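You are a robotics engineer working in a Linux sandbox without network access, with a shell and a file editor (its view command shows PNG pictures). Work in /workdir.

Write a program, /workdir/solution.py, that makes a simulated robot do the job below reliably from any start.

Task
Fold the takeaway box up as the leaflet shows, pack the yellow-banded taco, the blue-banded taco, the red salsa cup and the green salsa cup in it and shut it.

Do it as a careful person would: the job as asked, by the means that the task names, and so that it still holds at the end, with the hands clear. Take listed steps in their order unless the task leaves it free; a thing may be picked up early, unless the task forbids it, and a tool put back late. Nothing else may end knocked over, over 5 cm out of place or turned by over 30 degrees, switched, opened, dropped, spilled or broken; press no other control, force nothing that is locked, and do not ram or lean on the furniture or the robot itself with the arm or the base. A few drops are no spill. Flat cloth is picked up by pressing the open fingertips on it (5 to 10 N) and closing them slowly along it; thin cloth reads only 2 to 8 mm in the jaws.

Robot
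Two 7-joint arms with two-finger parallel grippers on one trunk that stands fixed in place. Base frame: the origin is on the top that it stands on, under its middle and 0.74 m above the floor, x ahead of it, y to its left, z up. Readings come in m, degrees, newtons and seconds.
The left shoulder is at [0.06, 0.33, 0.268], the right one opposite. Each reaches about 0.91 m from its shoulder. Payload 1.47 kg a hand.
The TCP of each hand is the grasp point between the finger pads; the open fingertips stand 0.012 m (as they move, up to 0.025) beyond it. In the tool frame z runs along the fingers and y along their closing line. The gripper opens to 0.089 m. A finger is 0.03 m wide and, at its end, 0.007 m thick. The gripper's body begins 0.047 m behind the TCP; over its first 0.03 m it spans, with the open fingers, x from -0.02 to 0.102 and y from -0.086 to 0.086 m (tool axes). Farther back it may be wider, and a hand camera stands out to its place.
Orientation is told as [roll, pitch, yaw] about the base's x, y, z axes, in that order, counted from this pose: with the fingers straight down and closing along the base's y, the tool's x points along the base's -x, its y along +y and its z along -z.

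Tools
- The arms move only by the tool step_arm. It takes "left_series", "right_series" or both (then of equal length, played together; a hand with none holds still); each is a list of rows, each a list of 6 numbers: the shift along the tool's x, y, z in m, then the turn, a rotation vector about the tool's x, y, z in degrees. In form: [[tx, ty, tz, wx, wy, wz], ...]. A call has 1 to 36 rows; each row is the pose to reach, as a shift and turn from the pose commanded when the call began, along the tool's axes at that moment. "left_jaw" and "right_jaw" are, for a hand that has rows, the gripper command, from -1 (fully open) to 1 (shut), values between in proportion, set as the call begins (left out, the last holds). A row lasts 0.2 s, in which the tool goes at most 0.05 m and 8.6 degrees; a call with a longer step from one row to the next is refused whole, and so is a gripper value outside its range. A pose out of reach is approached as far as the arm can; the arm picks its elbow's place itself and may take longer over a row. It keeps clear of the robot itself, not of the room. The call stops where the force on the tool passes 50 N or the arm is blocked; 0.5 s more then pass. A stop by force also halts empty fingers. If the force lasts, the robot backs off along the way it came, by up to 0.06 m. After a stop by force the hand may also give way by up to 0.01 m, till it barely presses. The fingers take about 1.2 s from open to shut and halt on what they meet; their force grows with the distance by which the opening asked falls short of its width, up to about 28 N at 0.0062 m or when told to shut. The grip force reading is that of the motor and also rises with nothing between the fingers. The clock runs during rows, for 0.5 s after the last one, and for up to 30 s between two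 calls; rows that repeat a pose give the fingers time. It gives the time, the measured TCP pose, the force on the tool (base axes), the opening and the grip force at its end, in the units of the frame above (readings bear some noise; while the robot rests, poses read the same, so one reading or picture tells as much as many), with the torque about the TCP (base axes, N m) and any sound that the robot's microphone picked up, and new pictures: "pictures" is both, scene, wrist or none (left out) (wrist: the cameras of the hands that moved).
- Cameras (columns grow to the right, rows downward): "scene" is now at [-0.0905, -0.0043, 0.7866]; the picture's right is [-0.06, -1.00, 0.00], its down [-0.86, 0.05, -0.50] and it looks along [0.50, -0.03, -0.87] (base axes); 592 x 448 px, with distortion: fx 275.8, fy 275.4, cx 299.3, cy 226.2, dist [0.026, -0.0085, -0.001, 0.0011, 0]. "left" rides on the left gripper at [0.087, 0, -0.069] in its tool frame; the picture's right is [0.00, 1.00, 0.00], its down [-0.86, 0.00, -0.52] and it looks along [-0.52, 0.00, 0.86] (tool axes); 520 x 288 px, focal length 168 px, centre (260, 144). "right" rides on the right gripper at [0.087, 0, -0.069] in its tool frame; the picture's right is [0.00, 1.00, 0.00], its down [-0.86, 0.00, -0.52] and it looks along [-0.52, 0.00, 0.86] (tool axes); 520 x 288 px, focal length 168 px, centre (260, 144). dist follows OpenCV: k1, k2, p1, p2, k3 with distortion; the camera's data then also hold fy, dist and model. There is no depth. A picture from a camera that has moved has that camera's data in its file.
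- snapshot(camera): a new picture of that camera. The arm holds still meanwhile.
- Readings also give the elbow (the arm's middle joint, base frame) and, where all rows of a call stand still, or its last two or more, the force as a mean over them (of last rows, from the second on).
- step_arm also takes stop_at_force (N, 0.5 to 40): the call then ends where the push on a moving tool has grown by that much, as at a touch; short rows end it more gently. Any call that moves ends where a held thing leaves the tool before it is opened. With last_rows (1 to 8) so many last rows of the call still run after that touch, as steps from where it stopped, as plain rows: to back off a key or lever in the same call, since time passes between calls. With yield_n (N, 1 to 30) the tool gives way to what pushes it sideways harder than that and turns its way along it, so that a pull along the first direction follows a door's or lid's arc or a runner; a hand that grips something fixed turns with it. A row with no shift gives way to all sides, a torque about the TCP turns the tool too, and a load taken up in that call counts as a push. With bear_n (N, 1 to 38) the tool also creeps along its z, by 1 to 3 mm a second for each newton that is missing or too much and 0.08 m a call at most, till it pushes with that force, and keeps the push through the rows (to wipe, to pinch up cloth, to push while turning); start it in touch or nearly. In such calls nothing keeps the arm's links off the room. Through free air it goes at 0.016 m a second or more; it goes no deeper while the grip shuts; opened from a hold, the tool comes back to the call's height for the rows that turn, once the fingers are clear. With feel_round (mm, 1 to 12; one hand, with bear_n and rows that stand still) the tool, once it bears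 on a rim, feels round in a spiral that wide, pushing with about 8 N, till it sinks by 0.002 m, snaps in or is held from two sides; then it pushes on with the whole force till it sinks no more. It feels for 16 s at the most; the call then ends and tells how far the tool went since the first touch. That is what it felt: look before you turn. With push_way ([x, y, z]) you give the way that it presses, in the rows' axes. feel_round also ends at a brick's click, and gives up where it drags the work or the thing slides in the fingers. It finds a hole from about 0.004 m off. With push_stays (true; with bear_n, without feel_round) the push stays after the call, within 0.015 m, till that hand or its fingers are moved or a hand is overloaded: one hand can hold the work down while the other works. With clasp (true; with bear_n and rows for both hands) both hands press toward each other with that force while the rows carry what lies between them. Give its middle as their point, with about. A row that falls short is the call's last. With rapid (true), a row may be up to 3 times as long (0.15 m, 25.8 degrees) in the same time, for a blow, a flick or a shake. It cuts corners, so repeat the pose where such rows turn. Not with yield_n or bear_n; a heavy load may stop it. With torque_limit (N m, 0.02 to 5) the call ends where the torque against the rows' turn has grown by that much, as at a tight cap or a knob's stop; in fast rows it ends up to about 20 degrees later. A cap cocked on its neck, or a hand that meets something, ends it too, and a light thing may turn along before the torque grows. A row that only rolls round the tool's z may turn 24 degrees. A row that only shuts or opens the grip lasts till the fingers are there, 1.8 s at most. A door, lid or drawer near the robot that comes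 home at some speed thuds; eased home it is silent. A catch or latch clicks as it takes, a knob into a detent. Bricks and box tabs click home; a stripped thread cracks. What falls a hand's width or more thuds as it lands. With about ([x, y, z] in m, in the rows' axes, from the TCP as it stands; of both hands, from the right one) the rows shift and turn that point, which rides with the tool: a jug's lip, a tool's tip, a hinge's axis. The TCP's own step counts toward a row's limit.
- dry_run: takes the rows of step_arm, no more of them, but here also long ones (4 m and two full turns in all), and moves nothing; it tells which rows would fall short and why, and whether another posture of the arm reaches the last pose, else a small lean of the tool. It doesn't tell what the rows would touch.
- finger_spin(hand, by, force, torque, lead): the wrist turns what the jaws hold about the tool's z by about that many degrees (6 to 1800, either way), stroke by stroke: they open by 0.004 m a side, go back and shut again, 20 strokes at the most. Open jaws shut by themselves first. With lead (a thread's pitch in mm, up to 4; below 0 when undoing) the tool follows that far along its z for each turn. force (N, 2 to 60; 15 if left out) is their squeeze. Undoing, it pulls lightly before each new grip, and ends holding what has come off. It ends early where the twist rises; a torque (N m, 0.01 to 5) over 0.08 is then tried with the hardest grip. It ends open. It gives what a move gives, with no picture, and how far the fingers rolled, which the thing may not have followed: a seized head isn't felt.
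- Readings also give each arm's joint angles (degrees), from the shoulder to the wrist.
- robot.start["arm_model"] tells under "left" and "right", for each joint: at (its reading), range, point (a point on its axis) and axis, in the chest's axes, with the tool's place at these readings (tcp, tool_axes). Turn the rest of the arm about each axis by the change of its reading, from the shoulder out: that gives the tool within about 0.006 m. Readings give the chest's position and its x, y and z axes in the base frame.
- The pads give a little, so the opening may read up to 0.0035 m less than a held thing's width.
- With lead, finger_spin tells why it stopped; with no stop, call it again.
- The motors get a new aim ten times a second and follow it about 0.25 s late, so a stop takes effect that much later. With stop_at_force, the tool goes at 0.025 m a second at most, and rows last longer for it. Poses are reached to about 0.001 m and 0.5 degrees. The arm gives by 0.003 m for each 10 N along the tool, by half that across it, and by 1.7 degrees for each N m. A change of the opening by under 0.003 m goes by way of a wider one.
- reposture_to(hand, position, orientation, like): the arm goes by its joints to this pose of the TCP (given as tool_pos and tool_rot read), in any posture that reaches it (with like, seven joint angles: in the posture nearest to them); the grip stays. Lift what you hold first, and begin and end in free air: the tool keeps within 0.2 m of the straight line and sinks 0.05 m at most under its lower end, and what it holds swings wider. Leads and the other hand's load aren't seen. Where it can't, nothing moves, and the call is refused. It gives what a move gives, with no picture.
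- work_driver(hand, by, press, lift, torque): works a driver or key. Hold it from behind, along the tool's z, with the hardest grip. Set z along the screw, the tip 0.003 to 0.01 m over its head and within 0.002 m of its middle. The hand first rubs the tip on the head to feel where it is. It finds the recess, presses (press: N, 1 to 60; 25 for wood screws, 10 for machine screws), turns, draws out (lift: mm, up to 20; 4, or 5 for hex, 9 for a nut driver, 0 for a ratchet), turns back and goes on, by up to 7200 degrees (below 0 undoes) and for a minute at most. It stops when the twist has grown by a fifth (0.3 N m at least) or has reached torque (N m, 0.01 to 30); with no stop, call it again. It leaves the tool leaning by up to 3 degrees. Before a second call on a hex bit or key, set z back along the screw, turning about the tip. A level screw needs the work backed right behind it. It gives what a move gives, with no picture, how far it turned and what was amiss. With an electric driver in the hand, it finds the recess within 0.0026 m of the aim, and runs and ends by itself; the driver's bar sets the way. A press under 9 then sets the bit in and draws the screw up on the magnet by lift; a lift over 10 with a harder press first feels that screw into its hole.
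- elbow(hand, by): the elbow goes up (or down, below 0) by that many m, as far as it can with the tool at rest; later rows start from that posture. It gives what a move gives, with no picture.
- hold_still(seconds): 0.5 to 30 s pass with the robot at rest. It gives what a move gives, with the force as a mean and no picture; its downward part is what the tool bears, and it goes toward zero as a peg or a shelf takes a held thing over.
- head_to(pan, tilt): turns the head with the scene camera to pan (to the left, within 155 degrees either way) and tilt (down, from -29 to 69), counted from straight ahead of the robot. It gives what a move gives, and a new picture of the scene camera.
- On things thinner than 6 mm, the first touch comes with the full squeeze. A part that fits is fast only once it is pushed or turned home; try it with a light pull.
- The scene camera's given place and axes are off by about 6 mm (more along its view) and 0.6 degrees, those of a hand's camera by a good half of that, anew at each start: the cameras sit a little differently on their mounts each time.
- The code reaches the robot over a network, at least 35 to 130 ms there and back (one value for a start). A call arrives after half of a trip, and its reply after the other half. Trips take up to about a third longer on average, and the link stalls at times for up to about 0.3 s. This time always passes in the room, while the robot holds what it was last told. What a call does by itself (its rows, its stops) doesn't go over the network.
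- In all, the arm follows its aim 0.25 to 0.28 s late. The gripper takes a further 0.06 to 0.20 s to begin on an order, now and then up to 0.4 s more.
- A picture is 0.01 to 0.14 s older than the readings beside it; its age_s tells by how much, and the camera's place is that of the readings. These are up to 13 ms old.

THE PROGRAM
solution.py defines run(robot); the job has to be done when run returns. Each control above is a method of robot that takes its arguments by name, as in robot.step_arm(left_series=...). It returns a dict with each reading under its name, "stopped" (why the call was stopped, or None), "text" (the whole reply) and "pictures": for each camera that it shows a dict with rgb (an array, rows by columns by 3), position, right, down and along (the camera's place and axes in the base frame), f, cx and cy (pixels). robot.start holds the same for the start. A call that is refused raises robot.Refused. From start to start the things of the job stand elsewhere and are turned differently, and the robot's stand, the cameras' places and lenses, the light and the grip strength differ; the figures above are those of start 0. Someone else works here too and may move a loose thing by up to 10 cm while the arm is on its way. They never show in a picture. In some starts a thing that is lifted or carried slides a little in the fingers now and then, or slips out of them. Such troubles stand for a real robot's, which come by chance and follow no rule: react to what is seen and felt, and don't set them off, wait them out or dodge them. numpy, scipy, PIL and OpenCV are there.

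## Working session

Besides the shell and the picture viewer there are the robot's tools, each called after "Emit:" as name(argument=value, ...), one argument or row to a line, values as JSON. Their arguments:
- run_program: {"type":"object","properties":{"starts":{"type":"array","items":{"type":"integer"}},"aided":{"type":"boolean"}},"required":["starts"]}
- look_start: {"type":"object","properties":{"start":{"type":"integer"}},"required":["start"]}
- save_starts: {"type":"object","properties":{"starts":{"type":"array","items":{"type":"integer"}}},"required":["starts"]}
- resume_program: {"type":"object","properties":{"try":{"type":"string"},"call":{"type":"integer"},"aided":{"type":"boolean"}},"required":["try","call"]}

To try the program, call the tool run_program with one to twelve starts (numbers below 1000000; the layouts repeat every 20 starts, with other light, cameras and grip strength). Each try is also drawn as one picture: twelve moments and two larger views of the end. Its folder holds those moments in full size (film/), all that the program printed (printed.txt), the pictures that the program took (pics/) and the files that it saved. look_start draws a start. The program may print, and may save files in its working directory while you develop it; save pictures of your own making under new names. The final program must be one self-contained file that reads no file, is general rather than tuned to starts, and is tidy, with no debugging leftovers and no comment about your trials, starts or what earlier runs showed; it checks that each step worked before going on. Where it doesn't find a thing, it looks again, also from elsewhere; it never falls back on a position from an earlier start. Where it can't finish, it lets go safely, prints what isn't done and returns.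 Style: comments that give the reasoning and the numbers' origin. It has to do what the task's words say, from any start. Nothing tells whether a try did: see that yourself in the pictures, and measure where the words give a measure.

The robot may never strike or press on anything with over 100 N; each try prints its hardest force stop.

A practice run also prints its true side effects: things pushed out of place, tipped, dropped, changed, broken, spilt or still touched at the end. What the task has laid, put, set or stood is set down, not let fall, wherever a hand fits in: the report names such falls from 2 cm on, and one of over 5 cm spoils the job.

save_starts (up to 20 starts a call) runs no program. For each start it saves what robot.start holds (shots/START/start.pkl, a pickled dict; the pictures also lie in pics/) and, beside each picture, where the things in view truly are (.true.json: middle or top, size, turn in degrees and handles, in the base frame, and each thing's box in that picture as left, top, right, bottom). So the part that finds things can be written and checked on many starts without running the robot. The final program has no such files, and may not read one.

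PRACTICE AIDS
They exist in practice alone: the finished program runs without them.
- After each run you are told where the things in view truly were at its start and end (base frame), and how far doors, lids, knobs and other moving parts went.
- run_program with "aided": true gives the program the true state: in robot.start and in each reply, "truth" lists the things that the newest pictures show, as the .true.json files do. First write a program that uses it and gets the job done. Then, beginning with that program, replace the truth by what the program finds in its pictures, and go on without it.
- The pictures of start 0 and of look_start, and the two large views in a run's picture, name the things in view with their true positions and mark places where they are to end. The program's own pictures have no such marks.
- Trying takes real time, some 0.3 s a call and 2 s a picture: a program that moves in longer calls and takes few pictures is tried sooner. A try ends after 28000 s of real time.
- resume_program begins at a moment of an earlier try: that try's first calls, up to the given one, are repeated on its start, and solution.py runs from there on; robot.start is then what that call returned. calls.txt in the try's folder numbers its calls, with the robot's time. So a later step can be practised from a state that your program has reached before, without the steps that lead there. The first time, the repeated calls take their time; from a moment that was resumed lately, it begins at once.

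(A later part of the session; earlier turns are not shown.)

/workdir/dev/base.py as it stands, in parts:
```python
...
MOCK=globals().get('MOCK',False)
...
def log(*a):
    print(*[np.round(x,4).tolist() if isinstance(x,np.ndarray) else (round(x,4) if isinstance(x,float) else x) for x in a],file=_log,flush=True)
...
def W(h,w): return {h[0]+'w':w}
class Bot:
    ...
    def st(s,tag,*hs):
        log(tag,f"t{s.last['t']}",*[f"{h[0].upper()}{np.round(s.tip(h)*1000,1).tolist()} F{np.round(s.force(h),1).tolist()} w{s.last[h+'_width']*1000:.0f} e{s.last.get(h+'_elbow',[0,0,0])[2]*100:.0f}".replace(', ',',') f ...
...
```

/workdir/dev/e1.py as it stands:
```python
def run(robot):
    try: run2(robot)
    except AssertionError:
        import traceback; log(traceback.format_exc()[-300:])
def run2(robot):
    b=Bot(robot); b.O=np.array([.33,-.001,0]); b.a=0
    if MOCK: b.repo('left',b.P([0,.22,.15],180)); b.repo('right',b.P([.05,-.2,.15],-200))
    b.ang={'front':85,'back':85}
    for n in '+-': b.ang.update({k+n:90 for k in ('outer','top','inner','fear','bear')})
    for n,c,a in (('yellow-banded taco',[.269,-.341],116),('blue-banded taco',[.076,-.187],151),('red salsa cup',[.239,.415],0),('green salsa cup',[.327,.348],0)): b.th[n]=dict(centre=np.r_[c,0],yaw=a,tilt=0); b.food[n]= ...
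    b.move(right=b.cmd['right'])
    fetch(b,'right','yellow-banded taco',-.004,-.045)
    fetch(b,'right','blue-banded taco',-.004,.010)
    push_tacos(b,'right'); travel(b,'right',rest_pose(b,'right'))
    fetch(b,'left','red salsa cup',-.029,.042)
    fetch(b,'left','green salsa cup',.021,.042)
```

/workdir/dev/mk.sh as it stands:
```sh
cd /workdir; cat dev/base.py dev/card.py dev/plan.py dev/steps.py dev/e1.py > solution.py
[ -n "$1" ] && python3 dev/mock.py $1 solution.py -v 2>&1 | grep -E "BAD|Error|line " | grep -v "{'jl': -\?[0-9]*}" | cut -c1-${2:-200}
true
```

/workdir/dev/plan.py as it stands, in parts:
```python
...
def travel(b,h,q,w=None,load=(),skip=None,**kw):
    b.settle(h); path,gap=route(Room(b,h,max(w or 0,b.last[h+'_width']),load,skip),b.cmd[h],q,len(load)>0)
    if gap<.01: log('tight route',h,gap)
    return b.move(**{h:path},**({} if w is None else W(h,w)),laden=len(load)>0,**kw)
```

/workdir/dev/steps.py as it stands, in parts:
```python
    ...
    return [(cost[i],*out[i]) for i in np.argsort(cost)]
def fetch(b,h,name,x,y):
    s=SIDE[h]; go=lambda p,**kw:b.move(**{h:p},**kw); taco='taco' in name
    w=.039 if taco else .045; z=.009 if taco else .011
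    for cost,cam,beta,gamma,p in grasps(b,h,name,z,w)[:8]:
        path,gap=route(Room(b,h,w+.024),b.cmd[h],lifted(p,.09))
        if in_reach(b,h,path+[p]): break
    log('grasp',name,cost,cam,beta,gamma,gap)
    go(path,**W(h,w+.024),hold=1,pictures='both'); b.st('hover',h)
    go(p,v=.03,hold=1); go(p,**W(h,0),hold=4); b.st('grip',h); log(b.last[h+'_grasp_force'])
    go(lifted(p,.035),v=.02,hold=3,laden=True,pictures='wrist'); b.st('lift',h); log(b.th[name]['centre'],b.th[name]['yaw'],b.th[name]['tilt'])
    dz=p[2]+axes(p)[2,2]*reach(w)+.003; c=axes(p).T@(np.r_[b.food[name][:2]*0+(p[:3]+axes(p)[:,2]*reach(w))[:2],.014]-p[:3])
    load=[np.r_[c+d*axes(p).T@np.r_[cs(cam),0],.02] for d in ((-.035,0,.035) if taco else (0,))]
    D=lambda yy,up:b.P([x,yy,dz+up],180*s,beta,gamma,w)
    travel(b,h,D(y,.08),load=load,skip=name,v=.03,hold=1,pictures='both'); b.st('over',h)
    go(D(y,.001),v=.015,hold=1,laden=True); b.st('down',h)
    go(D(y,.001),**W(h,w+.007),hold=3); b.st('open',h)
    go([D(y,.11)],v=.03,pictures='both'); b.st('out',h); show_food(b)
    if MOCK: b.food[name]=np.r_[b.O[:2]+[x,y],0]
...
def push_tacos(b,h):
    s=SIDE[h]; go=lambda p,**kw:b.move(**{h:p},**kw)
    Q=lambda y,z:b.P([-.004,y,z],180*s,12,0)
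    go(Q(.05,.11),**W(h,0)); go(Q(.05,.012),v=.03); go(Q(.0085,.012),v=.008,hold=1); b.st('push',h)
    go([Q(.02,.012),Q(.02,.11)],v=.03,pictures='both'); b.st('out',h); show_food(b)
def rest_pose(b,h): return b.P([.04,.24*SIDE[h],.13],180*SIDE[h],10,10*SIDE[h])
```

View /tmp/m.png

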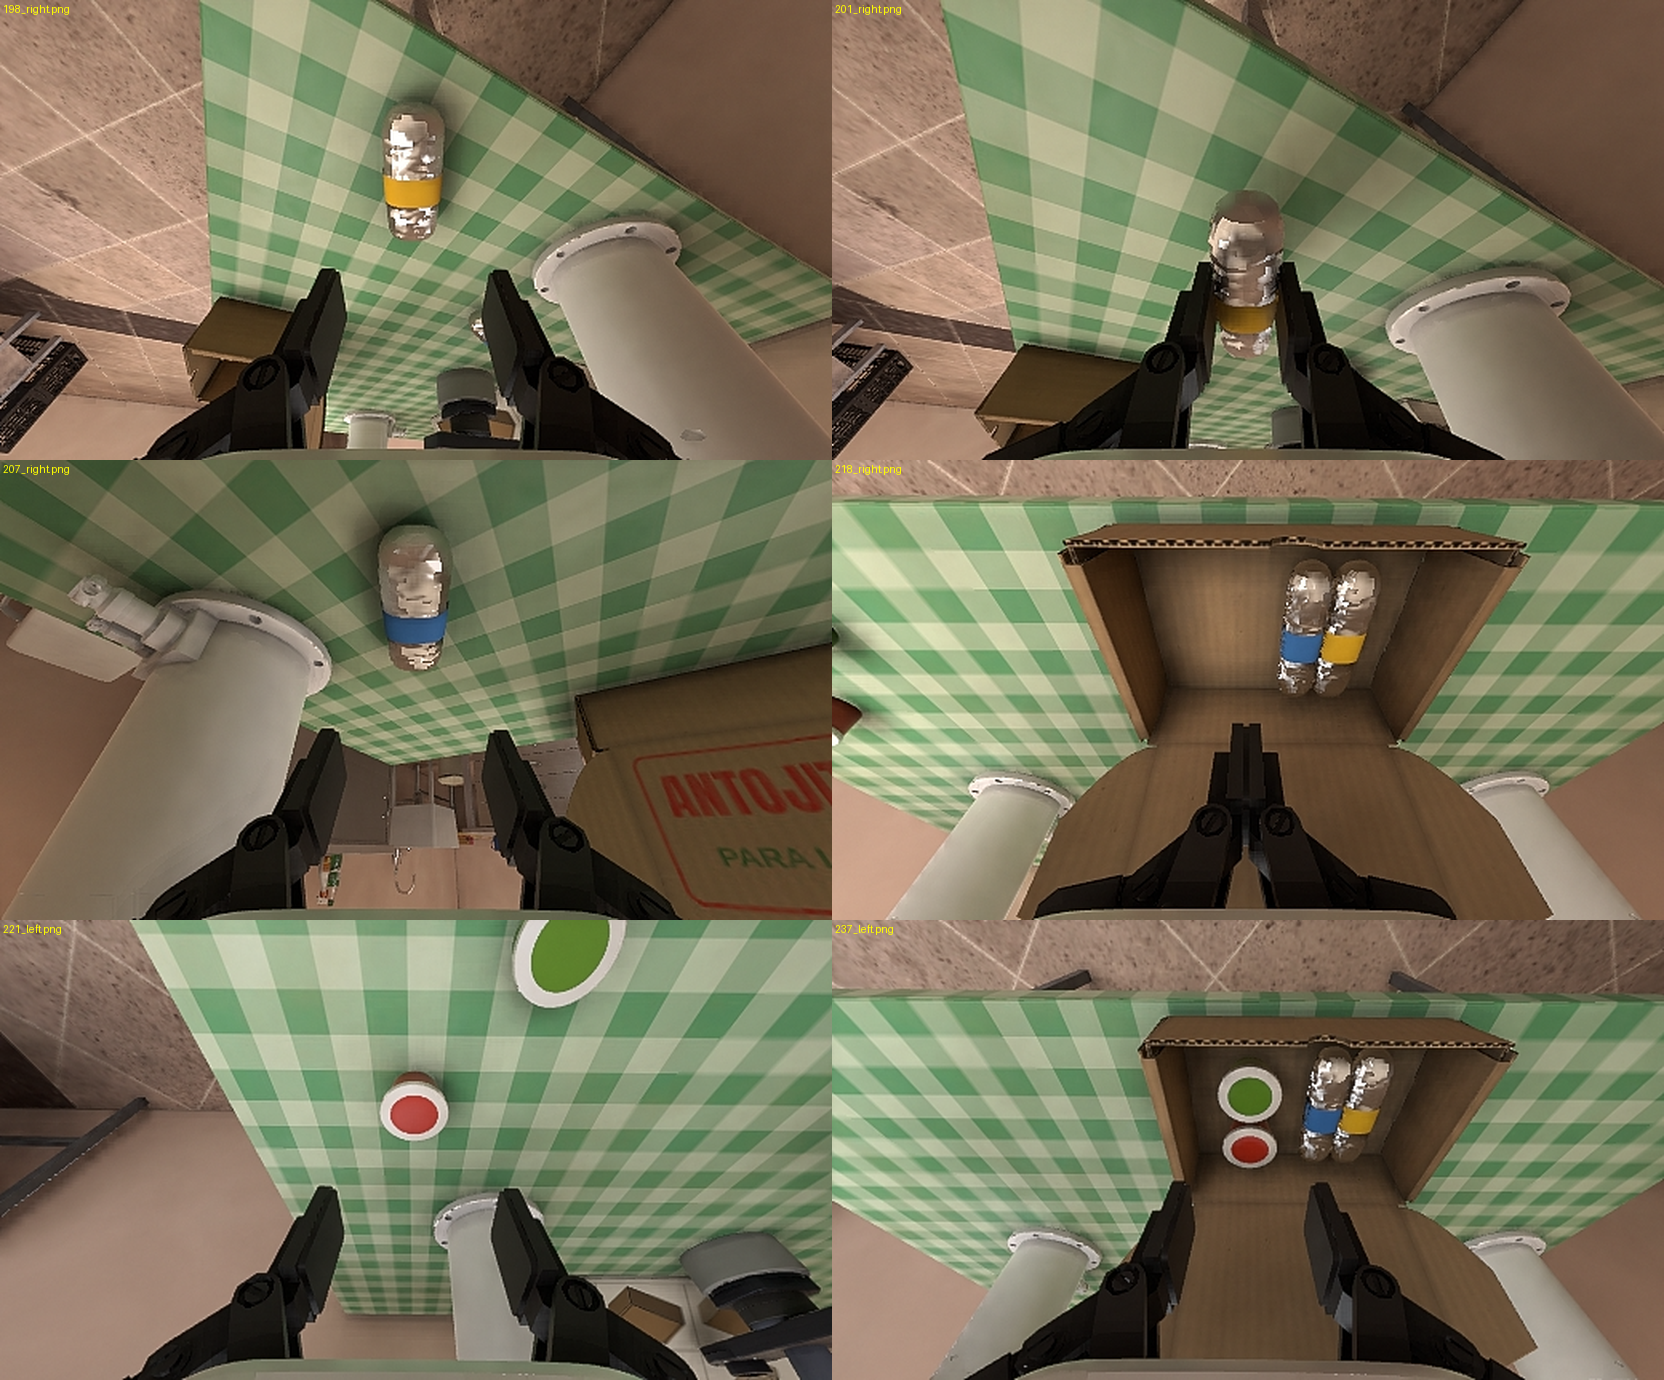

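```bash
cd /workdir; python3 - <<'E'
s=open('dev/steps.py').read()
s=s.replace("def fetch(b,h,name,x,y):","def fetch(b,h,name,x,y,want=8):")
s=s.replace("w=.039 if taco else .045;","w=.028 if taco else .045;")
s=s.replace("go(p,v=.03,hold=1); go(p,**W(h,0),hold=4); b.st('grip',h); log(b.last[h+'_grasp_force'])",
"""go(p,v=.03,hold=1); ask=w+.002
    for i in range(8):
        go(p,**W(h,ask),hold=3); log('ask',ask,b.last[h+'_width'],b.last[h+'_grasp_force'])
        if b.last[h+'_grasp_force']>want or MOCK: break
        ask-=.001""")
s=s.replace("b.st('lift',h); log(b.th[name]['centre']","b.st('lift',h); log(b.last[h+'_grasp_force'],b.th[name]['centre']")
s=s.replace("b.st('over',h)\n    go(D(y,.001),v=.015","b.st('over',h); log(b.last[h+'_grasp_force'])\n    go(D(y,.001),v=.015")
open('dev/steps.py','w').write(s)
s=open('dev/e1.py').read()
s=s[:s.index("    fetch(b,'right','yellow")]+"""    fetch(b,'right','yellow-banded taco',-.004,-.050,6)
    fetch(b,'right','blue-banded taco',-.004,-.007,11)
    travel(b,'right',rest_pose(b,'right'))
    fetch(b,'left','red salsa cup',-.029,.046,10)
    fetch(b,'left','green salsa cup',.021,.046,10)
"""
open('dev/e1.py','w').write(s)
E
sh dev/mk.sh
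```

```text
(no output)
```

Emit:
resume_program(
  try="048_start9",
  call=152,
  aided=true,
)

```text
start 9: the program ran to its end; ended at 452 s after 49 calls; force stops 0; side effects: order taco0 broken; order taco1 broken; picture: runs/051_start9/film.png
truly, at the start (base frame, m): takeaway box middle [0.252, 0.03, 0.002], turned 53.0 degrees; yellow-banded taco middle [0.269, -0.341, 0.014], turned 116.0 degrees; takeaway box inside top [0.248, 0.032, 0.003], turned 53.0 degrees; blue-banded taco middle [0.076, -0.187, 0.014], turned 151.0 degrees; red salsa cup middle [0.239, 0.415, 0.015], turned 137.0 degrees; green salsa cup middle [0.327, 0.348, 0.015], turned 154.0 degrees; takeaway box front wall middle [0.326, -0.026, 0.002], turned to 0.0 degrees (shut 90.0, open 0.0); takeaway box right front ear middle [0.399, 0.074, 0.002], turned to -0.0 degrees (shut 90.0, open 0.0); takeaway box right inner wall middle [0.367, 0.183, 0.002], turned to 0.0 degrees (shut 90.0, open 0.0); takeaway box left front ear middle [0.251, -0.124, 0.002], turned to -0.0 degrees (shut 90.0, open 0.0); takeaway box right wall top middle [0.348, 0.158, 0.002], turned to 0.0 degrees (shut 90.0, open 0.0); takeaway box right outer wall middle [0.328, 0.132, 0.002], turned to 0.0 degrees (shut 90.0, open 0.0); takeaway box right back ear middle [0.252, 0.184, 0.002], turned to 0.0 degrees (shut 90.0, open 0.0); takeaway box right lid wing middle [0.168, 0.228, 0.002], turned to 0.0 degrees (shut 90.0, open 0.0); takeaway box left outer wall middle [0.175, -0.072, 0.002], turned to 0.0 degrees (shut 90.0, open 0.0); takeaway box left wall top middle [0.156, -0.098, 0.002], turned to 0.0 degrees (shut 90.0, open 0.0)
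truly, at the end (base frame, m): takeaway box middle [0.333, -0.001, 0.002], turned 89.0 degrees; yellow-banded taco middle [0.329, -0.056, 0.017], turned 179.0 degrees; takeaway box inside top [0.329, -0.001, 0.003], turned 89.0 degrees; blue-banded taco middle [0.328, -0.014, 0.017], turned -2.0 degrees; red salsa cup middle [0.3, 0.049, 0.018], turned 136.0 degrees; green salsa cup middle [0.354, 0.047, 0.018], turned 155.0 degrees; takeaway box right wall top middle [0.334, 0.094, 0.06], turned to 85.8 degrees (shut 90.0, open 0.0); takeaway box lid middle [0.258, 0.0, 0.122], turned to 0.4 degrees (shut 90.0, open 0.0); takeaway box right lid wing middle [0.26, 0.109, 0.123], turned to 0.0 degrees (shut 90.0, open 0.0); takeaway box tuck flap middle [0.251, 0.0, 0.209], turned to 0.0 degrees (shut 90.0, open 0.0); takeaway box right inner wall middle [0.334, 0.091, 0.032], turned to 93.5 degrees (shut 90.0, open 0.0); takeaway box right front ear middle [0.372, 0.094, 0.032], turned to 89.5 degrees (shut 90.0, open 0.0); takeaway box right outer wall middle [0.334, 0.098, 0.031], turned to 89.5 degrees (shut 90.0, open 0.0); takeaway box front wall middle [0.399, -0.002, 0.03], turned to 84.8 degrees (shut 90.0, open 0.0); takeaway box right back ear middle [0.296, 0.095, 0.032], turned to 89.5 degrees (shut 90.0, open 0.0); takeaway box back wall middle [0.266, 0.0, 0.031], turned to 84.8 degrees (shut 90.0, open 0.0)
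truly, parts that move: takeaway box front wall turns from 90 (shut) to 0 (open) degrees: 0 at the start, 0 to 84.8 on the way, 84.8 at the end; takeaway box right front ear turns from 90 (shut) to 0 (open) degrees: -0 at the start, -0 to 89.5 on the way, 89.5 at the end; takeaway box right inner wall turns from 90 (shut) to 0 (open) degrees: 0 at the start, 0 to 93.5 on the way, 93.5 at the end; takeaway box left front ear turns from 90 (shut) to 0 (open) degrees: -0 at the start, -0 to 89.5 on the way, 89.5 at the end; takeaway box right wall top turns from 90 (shut) to 0 (open) degrees: 0 at the start, 0 to 85.8 on the way, 85.8 at the end; takeaway box right outer wall turns from 90 (shut) to 0 (open) degrees: 0 at the start, 0 to 89.5 on the way, 89.5 at the end; takeaway box right back ear turns from 90 (shut) to 0 (open) degrees: 0 at the start, 0 to 89.5 on the way, 89.5 at the end; takeaway box right lid wing turns from 90 (shut) to 0 (open) degrees: 0 at the start, 0 to 0 on the way, 0 at the end
```

```bash
cd /workdir; cat $(ls -d runs/* | tail -1)/log.txt | cut -c1-130
```

```text
grasp yellow-banded taco 20.3956 296.0 12 0 0.0469
hover t350.8 R[-62.9,-340.7,101.4] F[-0.2,0.1,-0.7] w52 e39 BE-=90 LW-=1 WT-=80 L=1 FE+=90 IW+=94 OW+=90 WT+=86 box=[(0.33,-0.001,
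ask 0.03 0.0333 13.4
lift t356.3 R[-61.9,-338.8,44.9] F[-0.2,0.2,-0.3] w33 e40 BE-=90 LW-=1 OW-=90 L=1 FE+=90 IW+=94 OW+=90 WT+=86 box=[(0.33,-0.001,0.
13.7 [0.269, -0.341, 0.049] 116.0 0
over t363.0 R[-4.0,-49.3,91.8] F[0.7,0.7,-0.7] w33 e45 BW=85 FW=85 BE-=90 FE-=90 IW-=99 LW-=1 OW-=90 WT-=80 L=1 box=[(0.33,-0.001,
13.5
down t365.0 R[-4.4,-50.0,13.1] F[0.7,-0.1,2.6] w33 e43 
open t366.4 R[-4.6,-50.8,11.7] F[0.2,0.2,0.9] w35 e43 
out t367.7 R[-3.9,-50.6,122.0] F[0.8,-0.7,1.0] w35 e46 BW=85 FW=85 BE-=90 FE-=90 IW-=99 LW-=1 OW-=90 WT-=80 box=[(0.332,-0.008,0.0
[('yel', [-3.0, -51.0, 17.0], -180.0, 0), ('blu', [-254.0, -186.0, 14.0], 151.0, 0), ('red', [-91.0, 416.0, 15.0], 137.0, 0), ('gr
grasp blue-banded taco 69.9626 151.0 28 0 0.0216
hover t375.1 R[-254.7,-185.0,101.4] F[0.6,-0.3,0.0] w52 e46 BW=85 FW=85 BE-=90 LW-=1 WT-=80 FE+=90 OW+=90 WT+=86 box=[(0.332,-0.00
ask 0.03 0.0331 13.3
lift t380.4 R[-253.7,-187.5,44.6] F[0.2,0.1,-0.3] w33 e48 BW=85 BE-=90 LW-=1 OW-=90 WT-=80 FE+=90 OW+=90 WT+=86 box=[(0.332,-0.008
12.7 [0.076, -0.188, 0.051] 151.0 0
over t390.3 R[-4.7,-7.6,92.2] F[-0.2,0.1,-0.8] w33 e44 BW=85 FW=85 FE-=90 IW-=99 OW-=90 WT-=80 IW+=94 WT+=86 box=[(0.332,-0.008,0.
12.8
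down t392.4 R[-3.2,-7.4,12.2] F[-0.5,0.6,-0.7] w33 e41 
open t393.8 R[-2.7,-7.3,11.9] F[-0.1,0.1,-0.1] w35 e41 
out t395.2 R[-2.1,-8.6,120.3] F[-0.4,-0.5,-0.3] w35 e45 BW=85 FW=85 IW-=99 LW-=1 WT-=80 IW+=94 WT+=86 box=[(0.332,-0.008,0.002,88.
[('yel', [-3.0, -62.0, 17.0], 178.0, 0), ('blu', [-3.0, -7.0, 17.0], 0.0, 0), ('red', [-91.0, 416.0, 15.0], 137.0, 0), ('gre', [-3
grasp red salsa cup 12.0 0 12 0 0.0549
hover t399.8 L[-88.4,415.6,104.6] F[-0.5,0.1,-0.2] w68 e29 BW=85 FW=85 FE-=90 IW-=99 LW-=1 OW-=90 WT-=80 box=[(0.332,-0.008,0.002,
ask 0.047 0.0466 0.1
ask 0.046 0.0466 0.0
ask 0.045 0.0452 0.9
ask 0.044 0.0452 3.3
ask 0.043 0.0452 7.6
ask 0.042 0.0452 10.9
lift t412.3 L[-88.8,412.9,45.8] F[-0.2,0.0,0.2] w45 e27 BW=85 FW=85 FE-=90 IW-=99 LW-=1 OW-=90 WT-=80 box=[(0.332,-0.008,0.002,88.
10.5 [0.238, 0.412, 0.05] 136.0 0
over t418.3 L[-27.4,42.8,96.3] F[0.2,-0.8,0.2] w45 e36 BW=85 FW=85 WT-=80 FE+=90 IW+=94 OW+=90 WT+=86 box=[(0.332,-0.008,0.002,88.
10.8
down t420.3 L[-27.5,43.6,18.1] F[0.2,-0.4,2.6] w45 e33 
open t421.9 L[-27.3,43.5,18.5] F[-0.1,-1.4,2.7] w52 e33 
out t423.3 L[-28.0,44.4,126.2] F[-0.3,0.3,0.0] w52 e37 BW=85 FW=85 LW-=1 FE+=90 IW+=94 OW+=90 WT+=86 box=[(0.332,-0.005,0.002,89.0
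[('yel', [-2.0, -59.0, 17.0], 179.0, 0), ('blu', [-2.0, -10.0, 17.0], 4.0, 0), ('red', [-31.0, 46.0, 18.0], 136.0, 0), ('gre', [-3
grasp green salsa cup 12.0 0 12 0 0.0227
hover t426.2 L[-2.1,346.6,106.3] F[0.7,-0.5,0.3] w69 e28 FW=85 FE-=90 IW-=99 LW-=1 OW-=90 WT-=80 IW+=94 OW+=90 WT+=86 box=[(0.332,
ask 0.047 0.0474 0.0
ask 0.046 0.0459 0.0
ask 0.045 0.0454 0.1
ask 0.044 0.0439 0.0
ask 0.043 0.0439 2.9
ask 0.042 0.0439 7.1
ask 0.041 0.0439 10.7
lift t439.6 L[-3.0,347.0,46.5] F[-0.3,-0.0,-0.0] w44 e26 FW=85 FE-=90 IW-=99 LW-=1 OW-=90 WT-=80 FE+=90 IW+=94 OW+=90 WT+=86 box=[
10.5 [0.328, 0.346, 0.05] 154.0 0
over t446.2 L[19.8,42.9,96.0] F[0.1,-0.4,-0.8] w44 e32 BW=85 FW=85 WT-=80 FE+=90 IW+=94 OW+=90 WT+=86 box=[(0.332,-0.005,0.002,89.
10.8
down t448.2 L[21.9,43.5,15.9] F[-0.7,-2.0,2.4] w44 e29 
open t450.2 L[22.0,43.8,17.1] F[0.2,-0.3,0.5] w52 e29 
out t451.6 L[20.3,43.1,126.9] F[-0.1,0.8,-0.5] w52 e33 BW=85 FW=85 WT-=80 FE+=90 IW+=94 OW+=90 WT+=86 box=[(0.333,-0.001,0.002,89.
[('yel', [-1.0, -55.0, 17.0], 179.0, 0), ('blu', [-2.0, -13.0, 17.0], -2.0, 0), ('red', [-30.0, 50.0, 18.0], 136.0, 0), ('gre', [2
```

```bash
cd /workdir; python3 - <<'E'
s=open('dev/steps.py').read()
s=s.replace("w=.028 if taco else .045; z=.009 if taco else .011","w=.039 if taco else .045; z=.009 if taco else .016")
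s=s.replace("for i in range(8):\n        go(p,**W(h,ask)","for i in range(12):\n        go(p,**W(h,ask)")
open('dev/steps.py','w').write(s)
s=open('dev/e1.py').read()
s=s[:s.index("    fetch(b,'right','yellow")]+"""    fetch(b,'right','yellow-banded taco',-.004,-.040,3)
    fetch(b,'right','blue-banded taco',-.004,.013,6)
    push_tacos(b,'right'); travel(b,'right',rest_pose(b,'right'))
    fetch(b,'left','red salsa cup',-.029,.042,10)
    fetch(b,'left','green salsa cup',.021,.042,10)
"""
open('dev/e1.py','w').write(s)
E
sh dev/mk.sh
```

```text
(no output)
```

Emit:
resume_program(
  try="048_start9",
  call=152,
  aided=true,
)

```text
start 9: the program ran to its end; ended at 471 s after 63 calls; force stops 0; side effects: none; picture: runs/052_start9/film.png
truly, at the start (base frame, m): takeaway box middle [0.252, 0.03, 0.002], turned 53.0 degrees; yellow-banded taco middle [0.269, -0.341, 0.014], turned 116.0 degrees; takeaway box inside top [0.248, 0.032, 0.003], turned 53.0 degrees; blue-banded taco middle [0.076, -0.187, 0.014], turned 151.0 degrees; red salsa cup middle [0.239, 0.415, 0.015], turned 137.0 degrees; green salsa cup middle [0.327, 0.348, 0.015], turned 154.0 degrees; takeaway box front wall middle [0.326, -0.026, 0.002], turned to 0.0 degrees (shut 90.0, open 0.0); takeaway box right front ear middle [0.399, 0.074, 0.002], turned to -0.0 degrees (shut 90.0, open 0.0); takeaway box right inner wall middle [0.367, 0.183, 0.002], turned to 0.0 degrees (shut 90.0, open 0.0); takeaway box left front ear middle [0.251, -0.124, 0.002], turned to -0.0 degrees (shut 90.0, open 0.0); takeaway box right wall top middle [0.348, 0.158, 0.002], turned to 0.0 degrees (shut 90.0, open 0.0); takeaway box right outer wall middle [0.328, 0.132,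 0.002], turned to 0.0 degrees (shut 90.0, open 0.0); takeaway box right back ear middle [0.252, 0.184, 0.002], turned to 0.0 degrees (shut 90.0, open 0.0); takeaway box right lid wing middle [0.168, 0.228, 0.002], turned to 0.0 degrees (shut 90.0, open 0.0); takeaway box left outer wall middle [0.175, -0.072, 0.002], turned to 0.0 degrees (shut 90.0, open 0.0); takeaway box left wall top middle [0.156, -0.098, 0.002], turned to 0.0 degrees (shut 90.0, open 0.0)
truly, at the end (base frame, m): takeaway box middle [0.33, -0.001, 0.002], turned 90.0 degrees; yellow-banded taco middle [0.326, -0.064, 0.017], turned 180.0 degrees; takeaway box inside top [0.326, -0.001, 0.003], turned 90.0 degrees; blue-banded taco middle [0.327, -0.025, 0.017], turned 0.0 degrees; red salsa cup middle [0.302, 0.041, 0.018], turned 136.0 degrees; green salsa cup middle [0.352, 0.04, 0.018], turned 154.0 degrees; takeaway box right wall top middle [0.33, 0.094, 0.06], turned to 85.7 degrees (shut 90.0, open 0.0); takeaway box lid middle [0.256, -0.001, 0.122], turned to 0.6 degrees (shut 90.0, open 0.0); takeaway box right lid wing middle [0.256, 0.108, 0.123], turned to 0.0 degrees (shut 90.0, open 0.0); takeaway box tuck flap middle [0.249, -0.001, 0.209], turned to 0.0 degrees (shut 90.0, open 0.0); takeaway box right front ear middle [0.368, 0.094, 0.032], turned to 89.5 degrees (shut 90.0, open 0.0); takeaway box right inner wall middle [0.33, 0.091, 0.032], turned to 93.5 degrees (shut 90.0, open 0.0); takeaway box front wall middle [0.397, -0.001, 0.03], turned to 84.8 degrees (shut 90.0, open 0.0); takeaway box right outer wall middle [0.33, 0.098, 0.031], turned to 89.5 degrees (shut 90.0, open 0.0); takeaway box right back ear middle [0.292, 0.094, 0.032], turned to 89.5 degrees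 (shut 90.0, open 0.0); takeaway box back wall middle [0.263, -0.001, 0.031], turned to 84.8 degrees (shut 90.0, open 0.0)
truly, parts that move: takeaway box front wall turns from 90 (shut) to 0 (open) degrees: 0 at the start, 0 to 84.8 on the way, 84.8 at the end; takeaway box right front ear turns from 90 (shut) to 0 (open) degrees: -0 at the start, -0 to 89.5 on the way, 89.5 at the end; takeaway box right inner wall turns from 90 (shut) to 0 (open) degrees: 0 at the start, 0 to 93.5 on the way, 93.5 at the end; takeaway box left front ear turns from 90 (shut) to 0 (open) degrees: -0 at the start, -0 to 89.5 on the way, 89.5 at the end; takeaway box right wall top turns from 90 (shut) to 0 (open) degrees: 0 at the start, 0 to 85.7 on the way, 85.7 at the end; takeaway box right outer wall turns from 90 (shut) to 0 (open) degrees: 0 at the start, 0 to 89.5 on the way, 89.5 at the end; takeaway box right back ear turns from 90 (shut) to 0 (open) degrees: 0 at the start, 0 to 89.5 on the way, 89.5 at the end; takeaway box right lid wing turns from 90 (shut) to 0 (open) degrees: 0 at the start, 0 to 0 on the way, 0 at the end
```

```bash
cd /workdir; cat $(ls -d runs/* | tail -1)/log.txt | sed -e 's/ [A-Z][A-Z]*[+-]*=-*[0-9]*//g' | cut -c1-170
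```

```text
grasp yellow-banded taco 20.6682 296.0 12 0 0.0466
hover t350.8 R[-62.9,-340.8,102.8] F[-0.2,0.2,-0.8] w63 e39 box=[(0.33,-0.001,0.002,90.0,0)]
ask 0.041 0.0413 0.0
ask 0.04 0.0397 0.4
ask 0.039 0.0397 0.0
ask 0.038 0.0392 0.5
ask 0.037 0.038 5.3
lift t361.3 R[-62.5,-339.1,43.6] F[0.1,0.2,-0.4] w38 e40 box=[(0.33,-0.001,0.002,90.0,0)]
5.9 [0.268, -0.341, 0.048] 116.0 0
over t368.3 R[-3.7,-38.2,90.7] F[-0.7,1.0,-1.0] w38 e45 box=[(0.33,-0.001,0.002,90.0,0)]
5.4
down t370.3 R[-4.9,-39.8,12.5] F[-0.7,0.1,1.1] w38 e44 
open t371.9 R[-4.8,-39.8,13.3] F[0.1,-0.0,-0.1] w46 e44 
out t373.3 R[-5.4,-39.6,122.6] F[0.3,-0.3,-0.3] w46 e46 box=[(0.33,-0.001,0.002,90.0,0)]
[('yel', [-4.0, -40.0, 17.0], 180.0, 0), ('blu', [-254.0, -186.0, 14.0], 151.0, 0), ('red', [-91.0, 416.0, 15.0], 137.0, 0), ('gre', [-3.0, 349.0, 15.0], 154.0, 0)]
grasp blue-banded taco 70.4562 151.0 28 0 0.0218
hover t380.6 R[-254.8,-185.3,101.5] F[-0.7,0.7,-0.4] w63 e45 box=[(0.33,-0.001,0.002,90.0,0)]
ask 0.041 0.0406 0.1
ask 0.04 0.0406 0.0
ask 0.039 0.039 0.1
   !! ['stopped in row 3 (right hand): the held thing left the tool; the commanded pose is now the measured one']
ask 0.038 0.0385 1.0
ask 0.037 0.0379 4.1
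ask 0.036 0.0377 6.7
lift t394.8 R[-253.4,-186.4,44.2] F[0.3,-0.4,-0.3] w38 e48 box=[(0.33,-0.001,0.002,90.0,0)]
7.0 [0.076, -0.187, 0.05] 151.0 0
over t404.4 R[-3.4,12.8,91.2] F[-0.2,0.6,0.1] w38 e45 box=[(0.33,-0.001,0.002,90.0,0)]
7.3
down t406.4 R[-4.4,12.8,12.6] F[-0.5,-1.1,-0.8] w38 e42 
open t408.0 R[-3.5,13.1,13.6] F[0.1,0.3,-0.1] w46 e42 
out t409.4 R[-4.2,12.6,121.8] F[0.4,0.1,-0.6] w46 e46 box=[(0.33,-0.001,0.002,90.0,0)]
[('yel', [-4.0, -44.0, 17.0], 180.0, 0), ('blu', [-3.0, 13.0, 17.0], 0.0, 0), ('red', [-91.0, 416.0, 15.0], 137.0, 0), ('gre', [-3.0, 349.0, 15.0], 154.0, 0)]
push t413.8 R[-4.7,8.6,11.5] F[0.7,-0.4,0.2] w0 e47 
out t415.4 R[-5.8,19.5,110.5] F[-0.3,-0.5,-0.3] w0 e50 box=[(0.33,-0.001,0.002,90.0,0)]
[('yel', [-4.0, -63.0, 17.0], 180.0, 0), ('blu', [-3.0, -24.0, 17.0], 0.0, 0), ('red', [-91.0, 416.0, 15.0], 137.0, 0), ('gre', [-3.0, 349.0, 15.0], 154.0, 0)]
grasp red salsa cup 12.0 0 12 0 0.0567
hover t419.2 L[-90.3,414.0,111.2] F[0.0,0.1,-0.2] w68 e29 box=[(0.33,-0.001,0.002,90.0,0)]
ask 0.047 0.0465 0.0
ask 0.046 0.0465 0.0
ask 0.045 0.0453 0.0
ask 0.044 0.0453 4.2
ask 0.043 0.0453 7.4
ask 0.042 0.0453 10.4
lift t431.6 L[-89.9,415.5,51.4] F[0.1,-0.2,0.2] w45 e28 box=[(0.33,-0.001,0.002,90.0,0)]
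10.9 [0.241, 0.414, 0.05] 137.0 0
over t437.4 L[-28.2,40.8,100.9] F[0.1,0.1,0.0] w45 e37 box=[(0.33,-0.001,0.002,90.0,0)]
10.9
down t439.4 L[-28.7,41.4,20.2] F[0.1,-0.3,-0.3] w45 e34 
open t441.0 L[-28.4,41.5,21.2] F[-0.1,-0.0,-0.2] w52 e34 
out t442.4 L[-28.7,42.4,130.7] F[-0.4,-0.3,0.0] w52 e37 box=[(0.33,-0.001,0.002,90.0,0)]
[('yel', [-4.0, -63.0, 17.0], 180.0, 0), ('blu', [-3.0, -24.0, 17.0], 0.0, 0), ('red', [-28.0, 42.0, 18.0], 136.0, 0), ('gre', [-3.0, 349.0, 15.0], 154.0, 0)]
grasp green salsa cup 12.0 0 12 0 0.0247
hover t445.1 L[-2.3,348.8,109.7] F[0.5,0.7,-0.7] w69 e29 box=[(0.33,-0.001,0.002,90.0,0)]
ask 0.047 0.0471 0.1
ask 0.046 0.0459 0.1
ask 0.045 0.0453 0.0
ask 0.044 0.0438 1.7
ask 0.043 0.0438 5.3
ask 0.042 0.0438 7.7
ask 0.041 0.0438 13.3
lift t460.1 L[-2.0,348.8,50.3] F[-0.4,0.2,0.2] w44 e27 box=[(0.33,-0.001,0.002,90.0,0)]
12.9 [0.328, 0.348, 0.051] 155.0 0
over t465.8 L[19.8,42.3,98.4] F[0.3,-1.0,0.1] w44 e33 box=[(0.33,-0.001,0.002,90.0,0)]
13.2
down t467.8 L[22.2,41.7,20.5] F[0.5,-0.3,-0.4] w44 e29 
open t470.0 L[22.5,41.6,21.6] F[-0.1,0.0,0.1] w52 e29 
out t471.4 L[20.5,41.8,130.2] F[-0.6,-0.1,0.1] w52 e33 box=[(0.33,-0.001,0.002,90.0,0)]
[('yel', [-4.0, -63.0, 17.0], 180.0, 0), ('blu', [-3.0, -24.0, 17.0], 0.0, 0), ('red', [-28.0, 42.0, 18.0], 136.0, 0), ('gre', [22.0, 41.0, 18.0], 154.0, 0)]
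```

```bash
cd /workdir; tail -2 runs/052_start9/calls.txt | cut -c1-150; cat dev/mock.py
```

```text
214 470.0 s step_arm
215 471.4 s step_arm
"""kinematic stand-in: python dev/mock.py start [program]; reports joint ranges and clearances per call"""
import sys,pickle,json,glob,math,copy,os,numpy as np
from scipy.spatial.transform import Rotation as Rot
from scipy.spatial import cKDTree
os.makedirs('/tmp/mock',exist_ok=True)
start=int(sys.argv[1]); src=open(sys.argv[2] if len(sys.argv)>2 else 'solution.py').read()
S=pickle.load(open(f'shots/{start}/start.pkl','rb')); th={}
for f in glob.glob(f'shots/{start}/pics/*.true.json'):
    for t in json.load(open(f))['things']: th[t['name']]=t
basesrc=open('dev/base.py').read()
basesrc+=open('dev/card.py').read()
os.chdir('/tmp/mock'); B={}; exec(basesrc,B); G={'MOCK':True}; exec(src,G)
Kin,rpy2R,R2rpy,reach=B['Kin'],B['rpy2R'],B['R2rpy'],B['reach']
def boxpts(x,y,z,d=.008):
    g=np.stack(np.meshgrid(*[np.linspace(a,b,max(2,int(abs(b-a)/d)+1)) for a,b in (x,y,z)],indexing='ij'),-1)
    m=np.ones(g.shape[:3],bool); m[1:-1,1:-1,1:-1]=False; return g[m]
def cloud(w):
    r=reach(w); P=[]; t=.0245
    for s in (1,-1):
        P.append(boxpts((-.015,.015),(s*w/2,s*(w/2+.006)),(r-.012,r)))
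        P.append(boxpts((-.015,.015),(s*w/2,s*(w/2+.014)),(r-.045,r-.012)))
        P.append(boxpts((-.012,.012),(s*w/2,s*(w/2+.042)),(-.075,-.045)))
    P.append(boxpts((-.025,.025),(-.053,.053),(t-.1,t-.062)))
    P.append(boxpts((-.036,.036),(-.05,.05),(t-.18,t-.1)))
    P.append(boxpts((-.056,-.03),(-.02,.02),(t-.145,t-.107)))
    P.append(boxpts((.073,.112),(-.012,.012),(t-.127,t-.094)))
    P.append(boxpts((.038,.075),(-.005,.005),(t-.15,t-.12)))
    P.append(boxpts((-.036,.036),(-.036,.036),(t-.32,t-.18),.014))
    return np.vstack(P)
def seg(P,a,b):
    t=np.clip((P-a)@(b-a)/((b-a)@(b-a)),0,1); return np.linalg.norm(P-a-t[:,None]*(b-a),axis=1)
import cv2
CP={}
for n,v in B['BLANK'].items():
    o=np.array(v[3]); g=np.stack(np.meshgrid(*[np.arange(o[:,i].min(),o[:,i].max(),6) for i in (0,1)]),-1).reshape(-1,2)
    e=np.vstack([np.linspace(a,c,int(np.linalg.norm(a-c)/4)+2) for a,c in zip(o,np.roll(o,1,0))])
    g=np.vstack([g[[cv2.pointPolygonTest(o.astype(np.float32),(float(x),float(y)),False)>0 for x,y in g]],e]); CP[n]=np.c_[g,0*g[:,0]]/1000
def cardpts(b):
    T=B['card_frames'](b.ang); names=[]; P=[]
    for n,p in CP.items(): P.append((p@T[n][0].T+T[n][1])@b.B.T+b.O); names+=[n]*len(p)
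    return np.vstack(P),names
class R:
    class Refused(Exception): pass
    def __init__(s):
        s.start=dict(S,truth=list(th.values())); s.k={h:Kin(S,h) for h in ('left','right')}
        s.q={h:np.radians(S[h+'_joint angles']) for h in s.k}; s.w={h:S[h+'_width'] for h in s.k}
        s.c={h:(np.array(S[h+'_tool_pos']),rpy2R(S[h+'_tool_rot'])) for h in s.k}; s.t=0; s.n=0; s.sum={}
    def clear(s):
        C={h:s.c[h][0]+cloud(s.w[h])@s.c[h][1].T for h in s.k}; K={h:s.k[h].fk(s.q[h]) for h in s.k}; pts={h:K[h][2] for h in s.k}
        hh=cKDTree(C['left']).query(C['right'])[0].min(); o={'hh':hh}
        fa={h:np.vstack([np.linspace(pts[h][5]+.34*K[h][3][4]*(sg:=np.sign(K[h][3][4]@(pts[h][3]-pts[h][5]))),pts[h][5],24),np.linspace(pts[h][5],pts[h][6]-.097*s.c[h][1][:,2],4),pts[h][5]+np.outer([-.03,.03],K[h][3][5]),pts[h][5]+.06*sg*K[h][3][4]+np.outer([-.02,.02],K[h][3][5])]) for h in s.k}
        o['arms']=min(cKDTree(fa['left']).query(fa['right'])[0].min()-.09,*[cKDTree(fa[a]).query(C[b])[0].min()-.045 for a,b in (('left','right'),('right','left'))])
        A=np.vstack(list(C.values()))
        o['post']=min(seg(A,np.zeros(3),np.array([-.02,0,.8])).min()-.04,np.linalg.norm(np.maximum(np.abs(A-[.035,0,.05])-[.035,.023,.05],0),axis=1).min())
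        o['base']=min(seg(A,np.array([.06,y,0]),np.array([.06,y,.3])).min()-.07 for y in (.33,-.33))
        m=A[:,0]<.405; o['table']=A[m,2].min() if m.any() else 1
        o['jl']=min(np.degrees(np.minimum(s.q[h]-s.k[h].lo,s.k[h].hi-s.q[h])).min() for h in s.k)/1000
        b=getattr(s,'bot',None)
        if b is not None and b.ang:
            P,names=cardpts(b); T=cKDTree(P)
            for h in s.k:
                d,i=T.query(fa[h]); j=d.argmin(); o['arm:'+h[0]+names[i[j]]]=d[j]-.045
                cl=cloud(s.w[h]); m=cl[:,2]<-.02; d,i=T.query(C[h][m]); j=d.argmin(); o['body:'+h[0]+names[i[j]]]=d[j]
        return o
    def rep(s,tag,worst,hs):
        s.n+=1; lim={'hh':.015,'arms':.015,'post':.015,'base':.02,'table':-.009,'jl':.008,'err':None}
        bad={k:round(v*1000) for k,v in worst.items() if (v>.002 if k=='err' else v<lim.get(k,.008))}
        for k,v in bad.items(): s.sum[(tag,k)]=min(s.sum.get((tag,k),99),v) if k!='err' else v
        if '-v' in sys.argv: print(s.n,f't={s.t:.0f}',tag,'BAD' if bad else '',bad or '',*[(h[0],np.round(s.c[h][0],3).tolist(),np.degrees(s.q[h]).round().astype(int).tolist()) for h in hs])
        r={'stopped':None,'text':'','t':s.t,'pictures':{},'truth':[]}
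        for h in s.k:
            r.update({h+'_tool_pos':s.c[h][0].tolist(),h+'_tool_rot':R2rpy(s.c[h][1]).tolist(),h+'_force':[0,0,0],h+'_mean force':[0,0,0],h+'_ft_torque':[0,0,0],h+'_width':s.w[h],h+'_grasp_force':0,h+'_joint angles':np.degrees(s.q[h]).tolist()})
        return r
    def step_arm(s,**a):
        hs=[h for h in s.k if h+'_series' in a]; c0=dict(s.c); worst={}; n=len(a[hs[0]+'_series']); assert n<=36
        for h in hs:
            if h+'_jaw' in a: s.w[h]=(1-a[h+'_jaw'])/2*.089
        for i in range(n):
            e=0
            for h in hs:
                r=np.array(a[h+'_series'][i]); p,Rm=c0[h]; new=(p+Rm@r[:3],Rm@Rot.from_rotvec(r[3:],degrees=True).as_matrix())
                assert np.linalg.norm(new[0]-s.c[h][0])<=.0501
                s.c[h]=new; s.q[h]=s.k[h].track(s.q[h],s.c[h]); e=max(e,np.linalg.norm(s.k[h].fk(s.q[h])[0]-new[0]))
            if i%2==0 or i==n-1:
                for k,v in s.clear().items(): worst[k]=min(worst.get(k,9),v)
            worst['err']=max(worst.get('err',0),e)
        s.t+=.2*n+.6
        f=sys._getframe(2)
        while f.f_code.co_name in('<lambda>','go','hold_down'): f=f.f_back
        return s.rep(f.f_code.co_name+(':'+str(f.f_lineno) if '-v' in sys.argv or '-l' in sys.argv else ''),worst,hs)
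    def reposture_to(s,hand,position,orientation,like=None):
        s.c[hand]=(np.array(position),rpy2R(orientation)); s.q[hand]=s.k[hand].track(np.radians(like),s.c[hand],pull=np.radians(like)); s.t+=3
        return s.rep('repo',s.clear(),[hand])
    def hold_still(s,seconds): s.t+=seconds; return s.rep('still',{},[])
    def snapshot(s,camera): return {'pictures':{},'truth':[]}
r=R(); G['run'](r)
if r.n: print(start,'calls',r.n,'time',round(r.t),*[f'{t}/{k}={v}' for (t,k),v in r.sum.items()])
```

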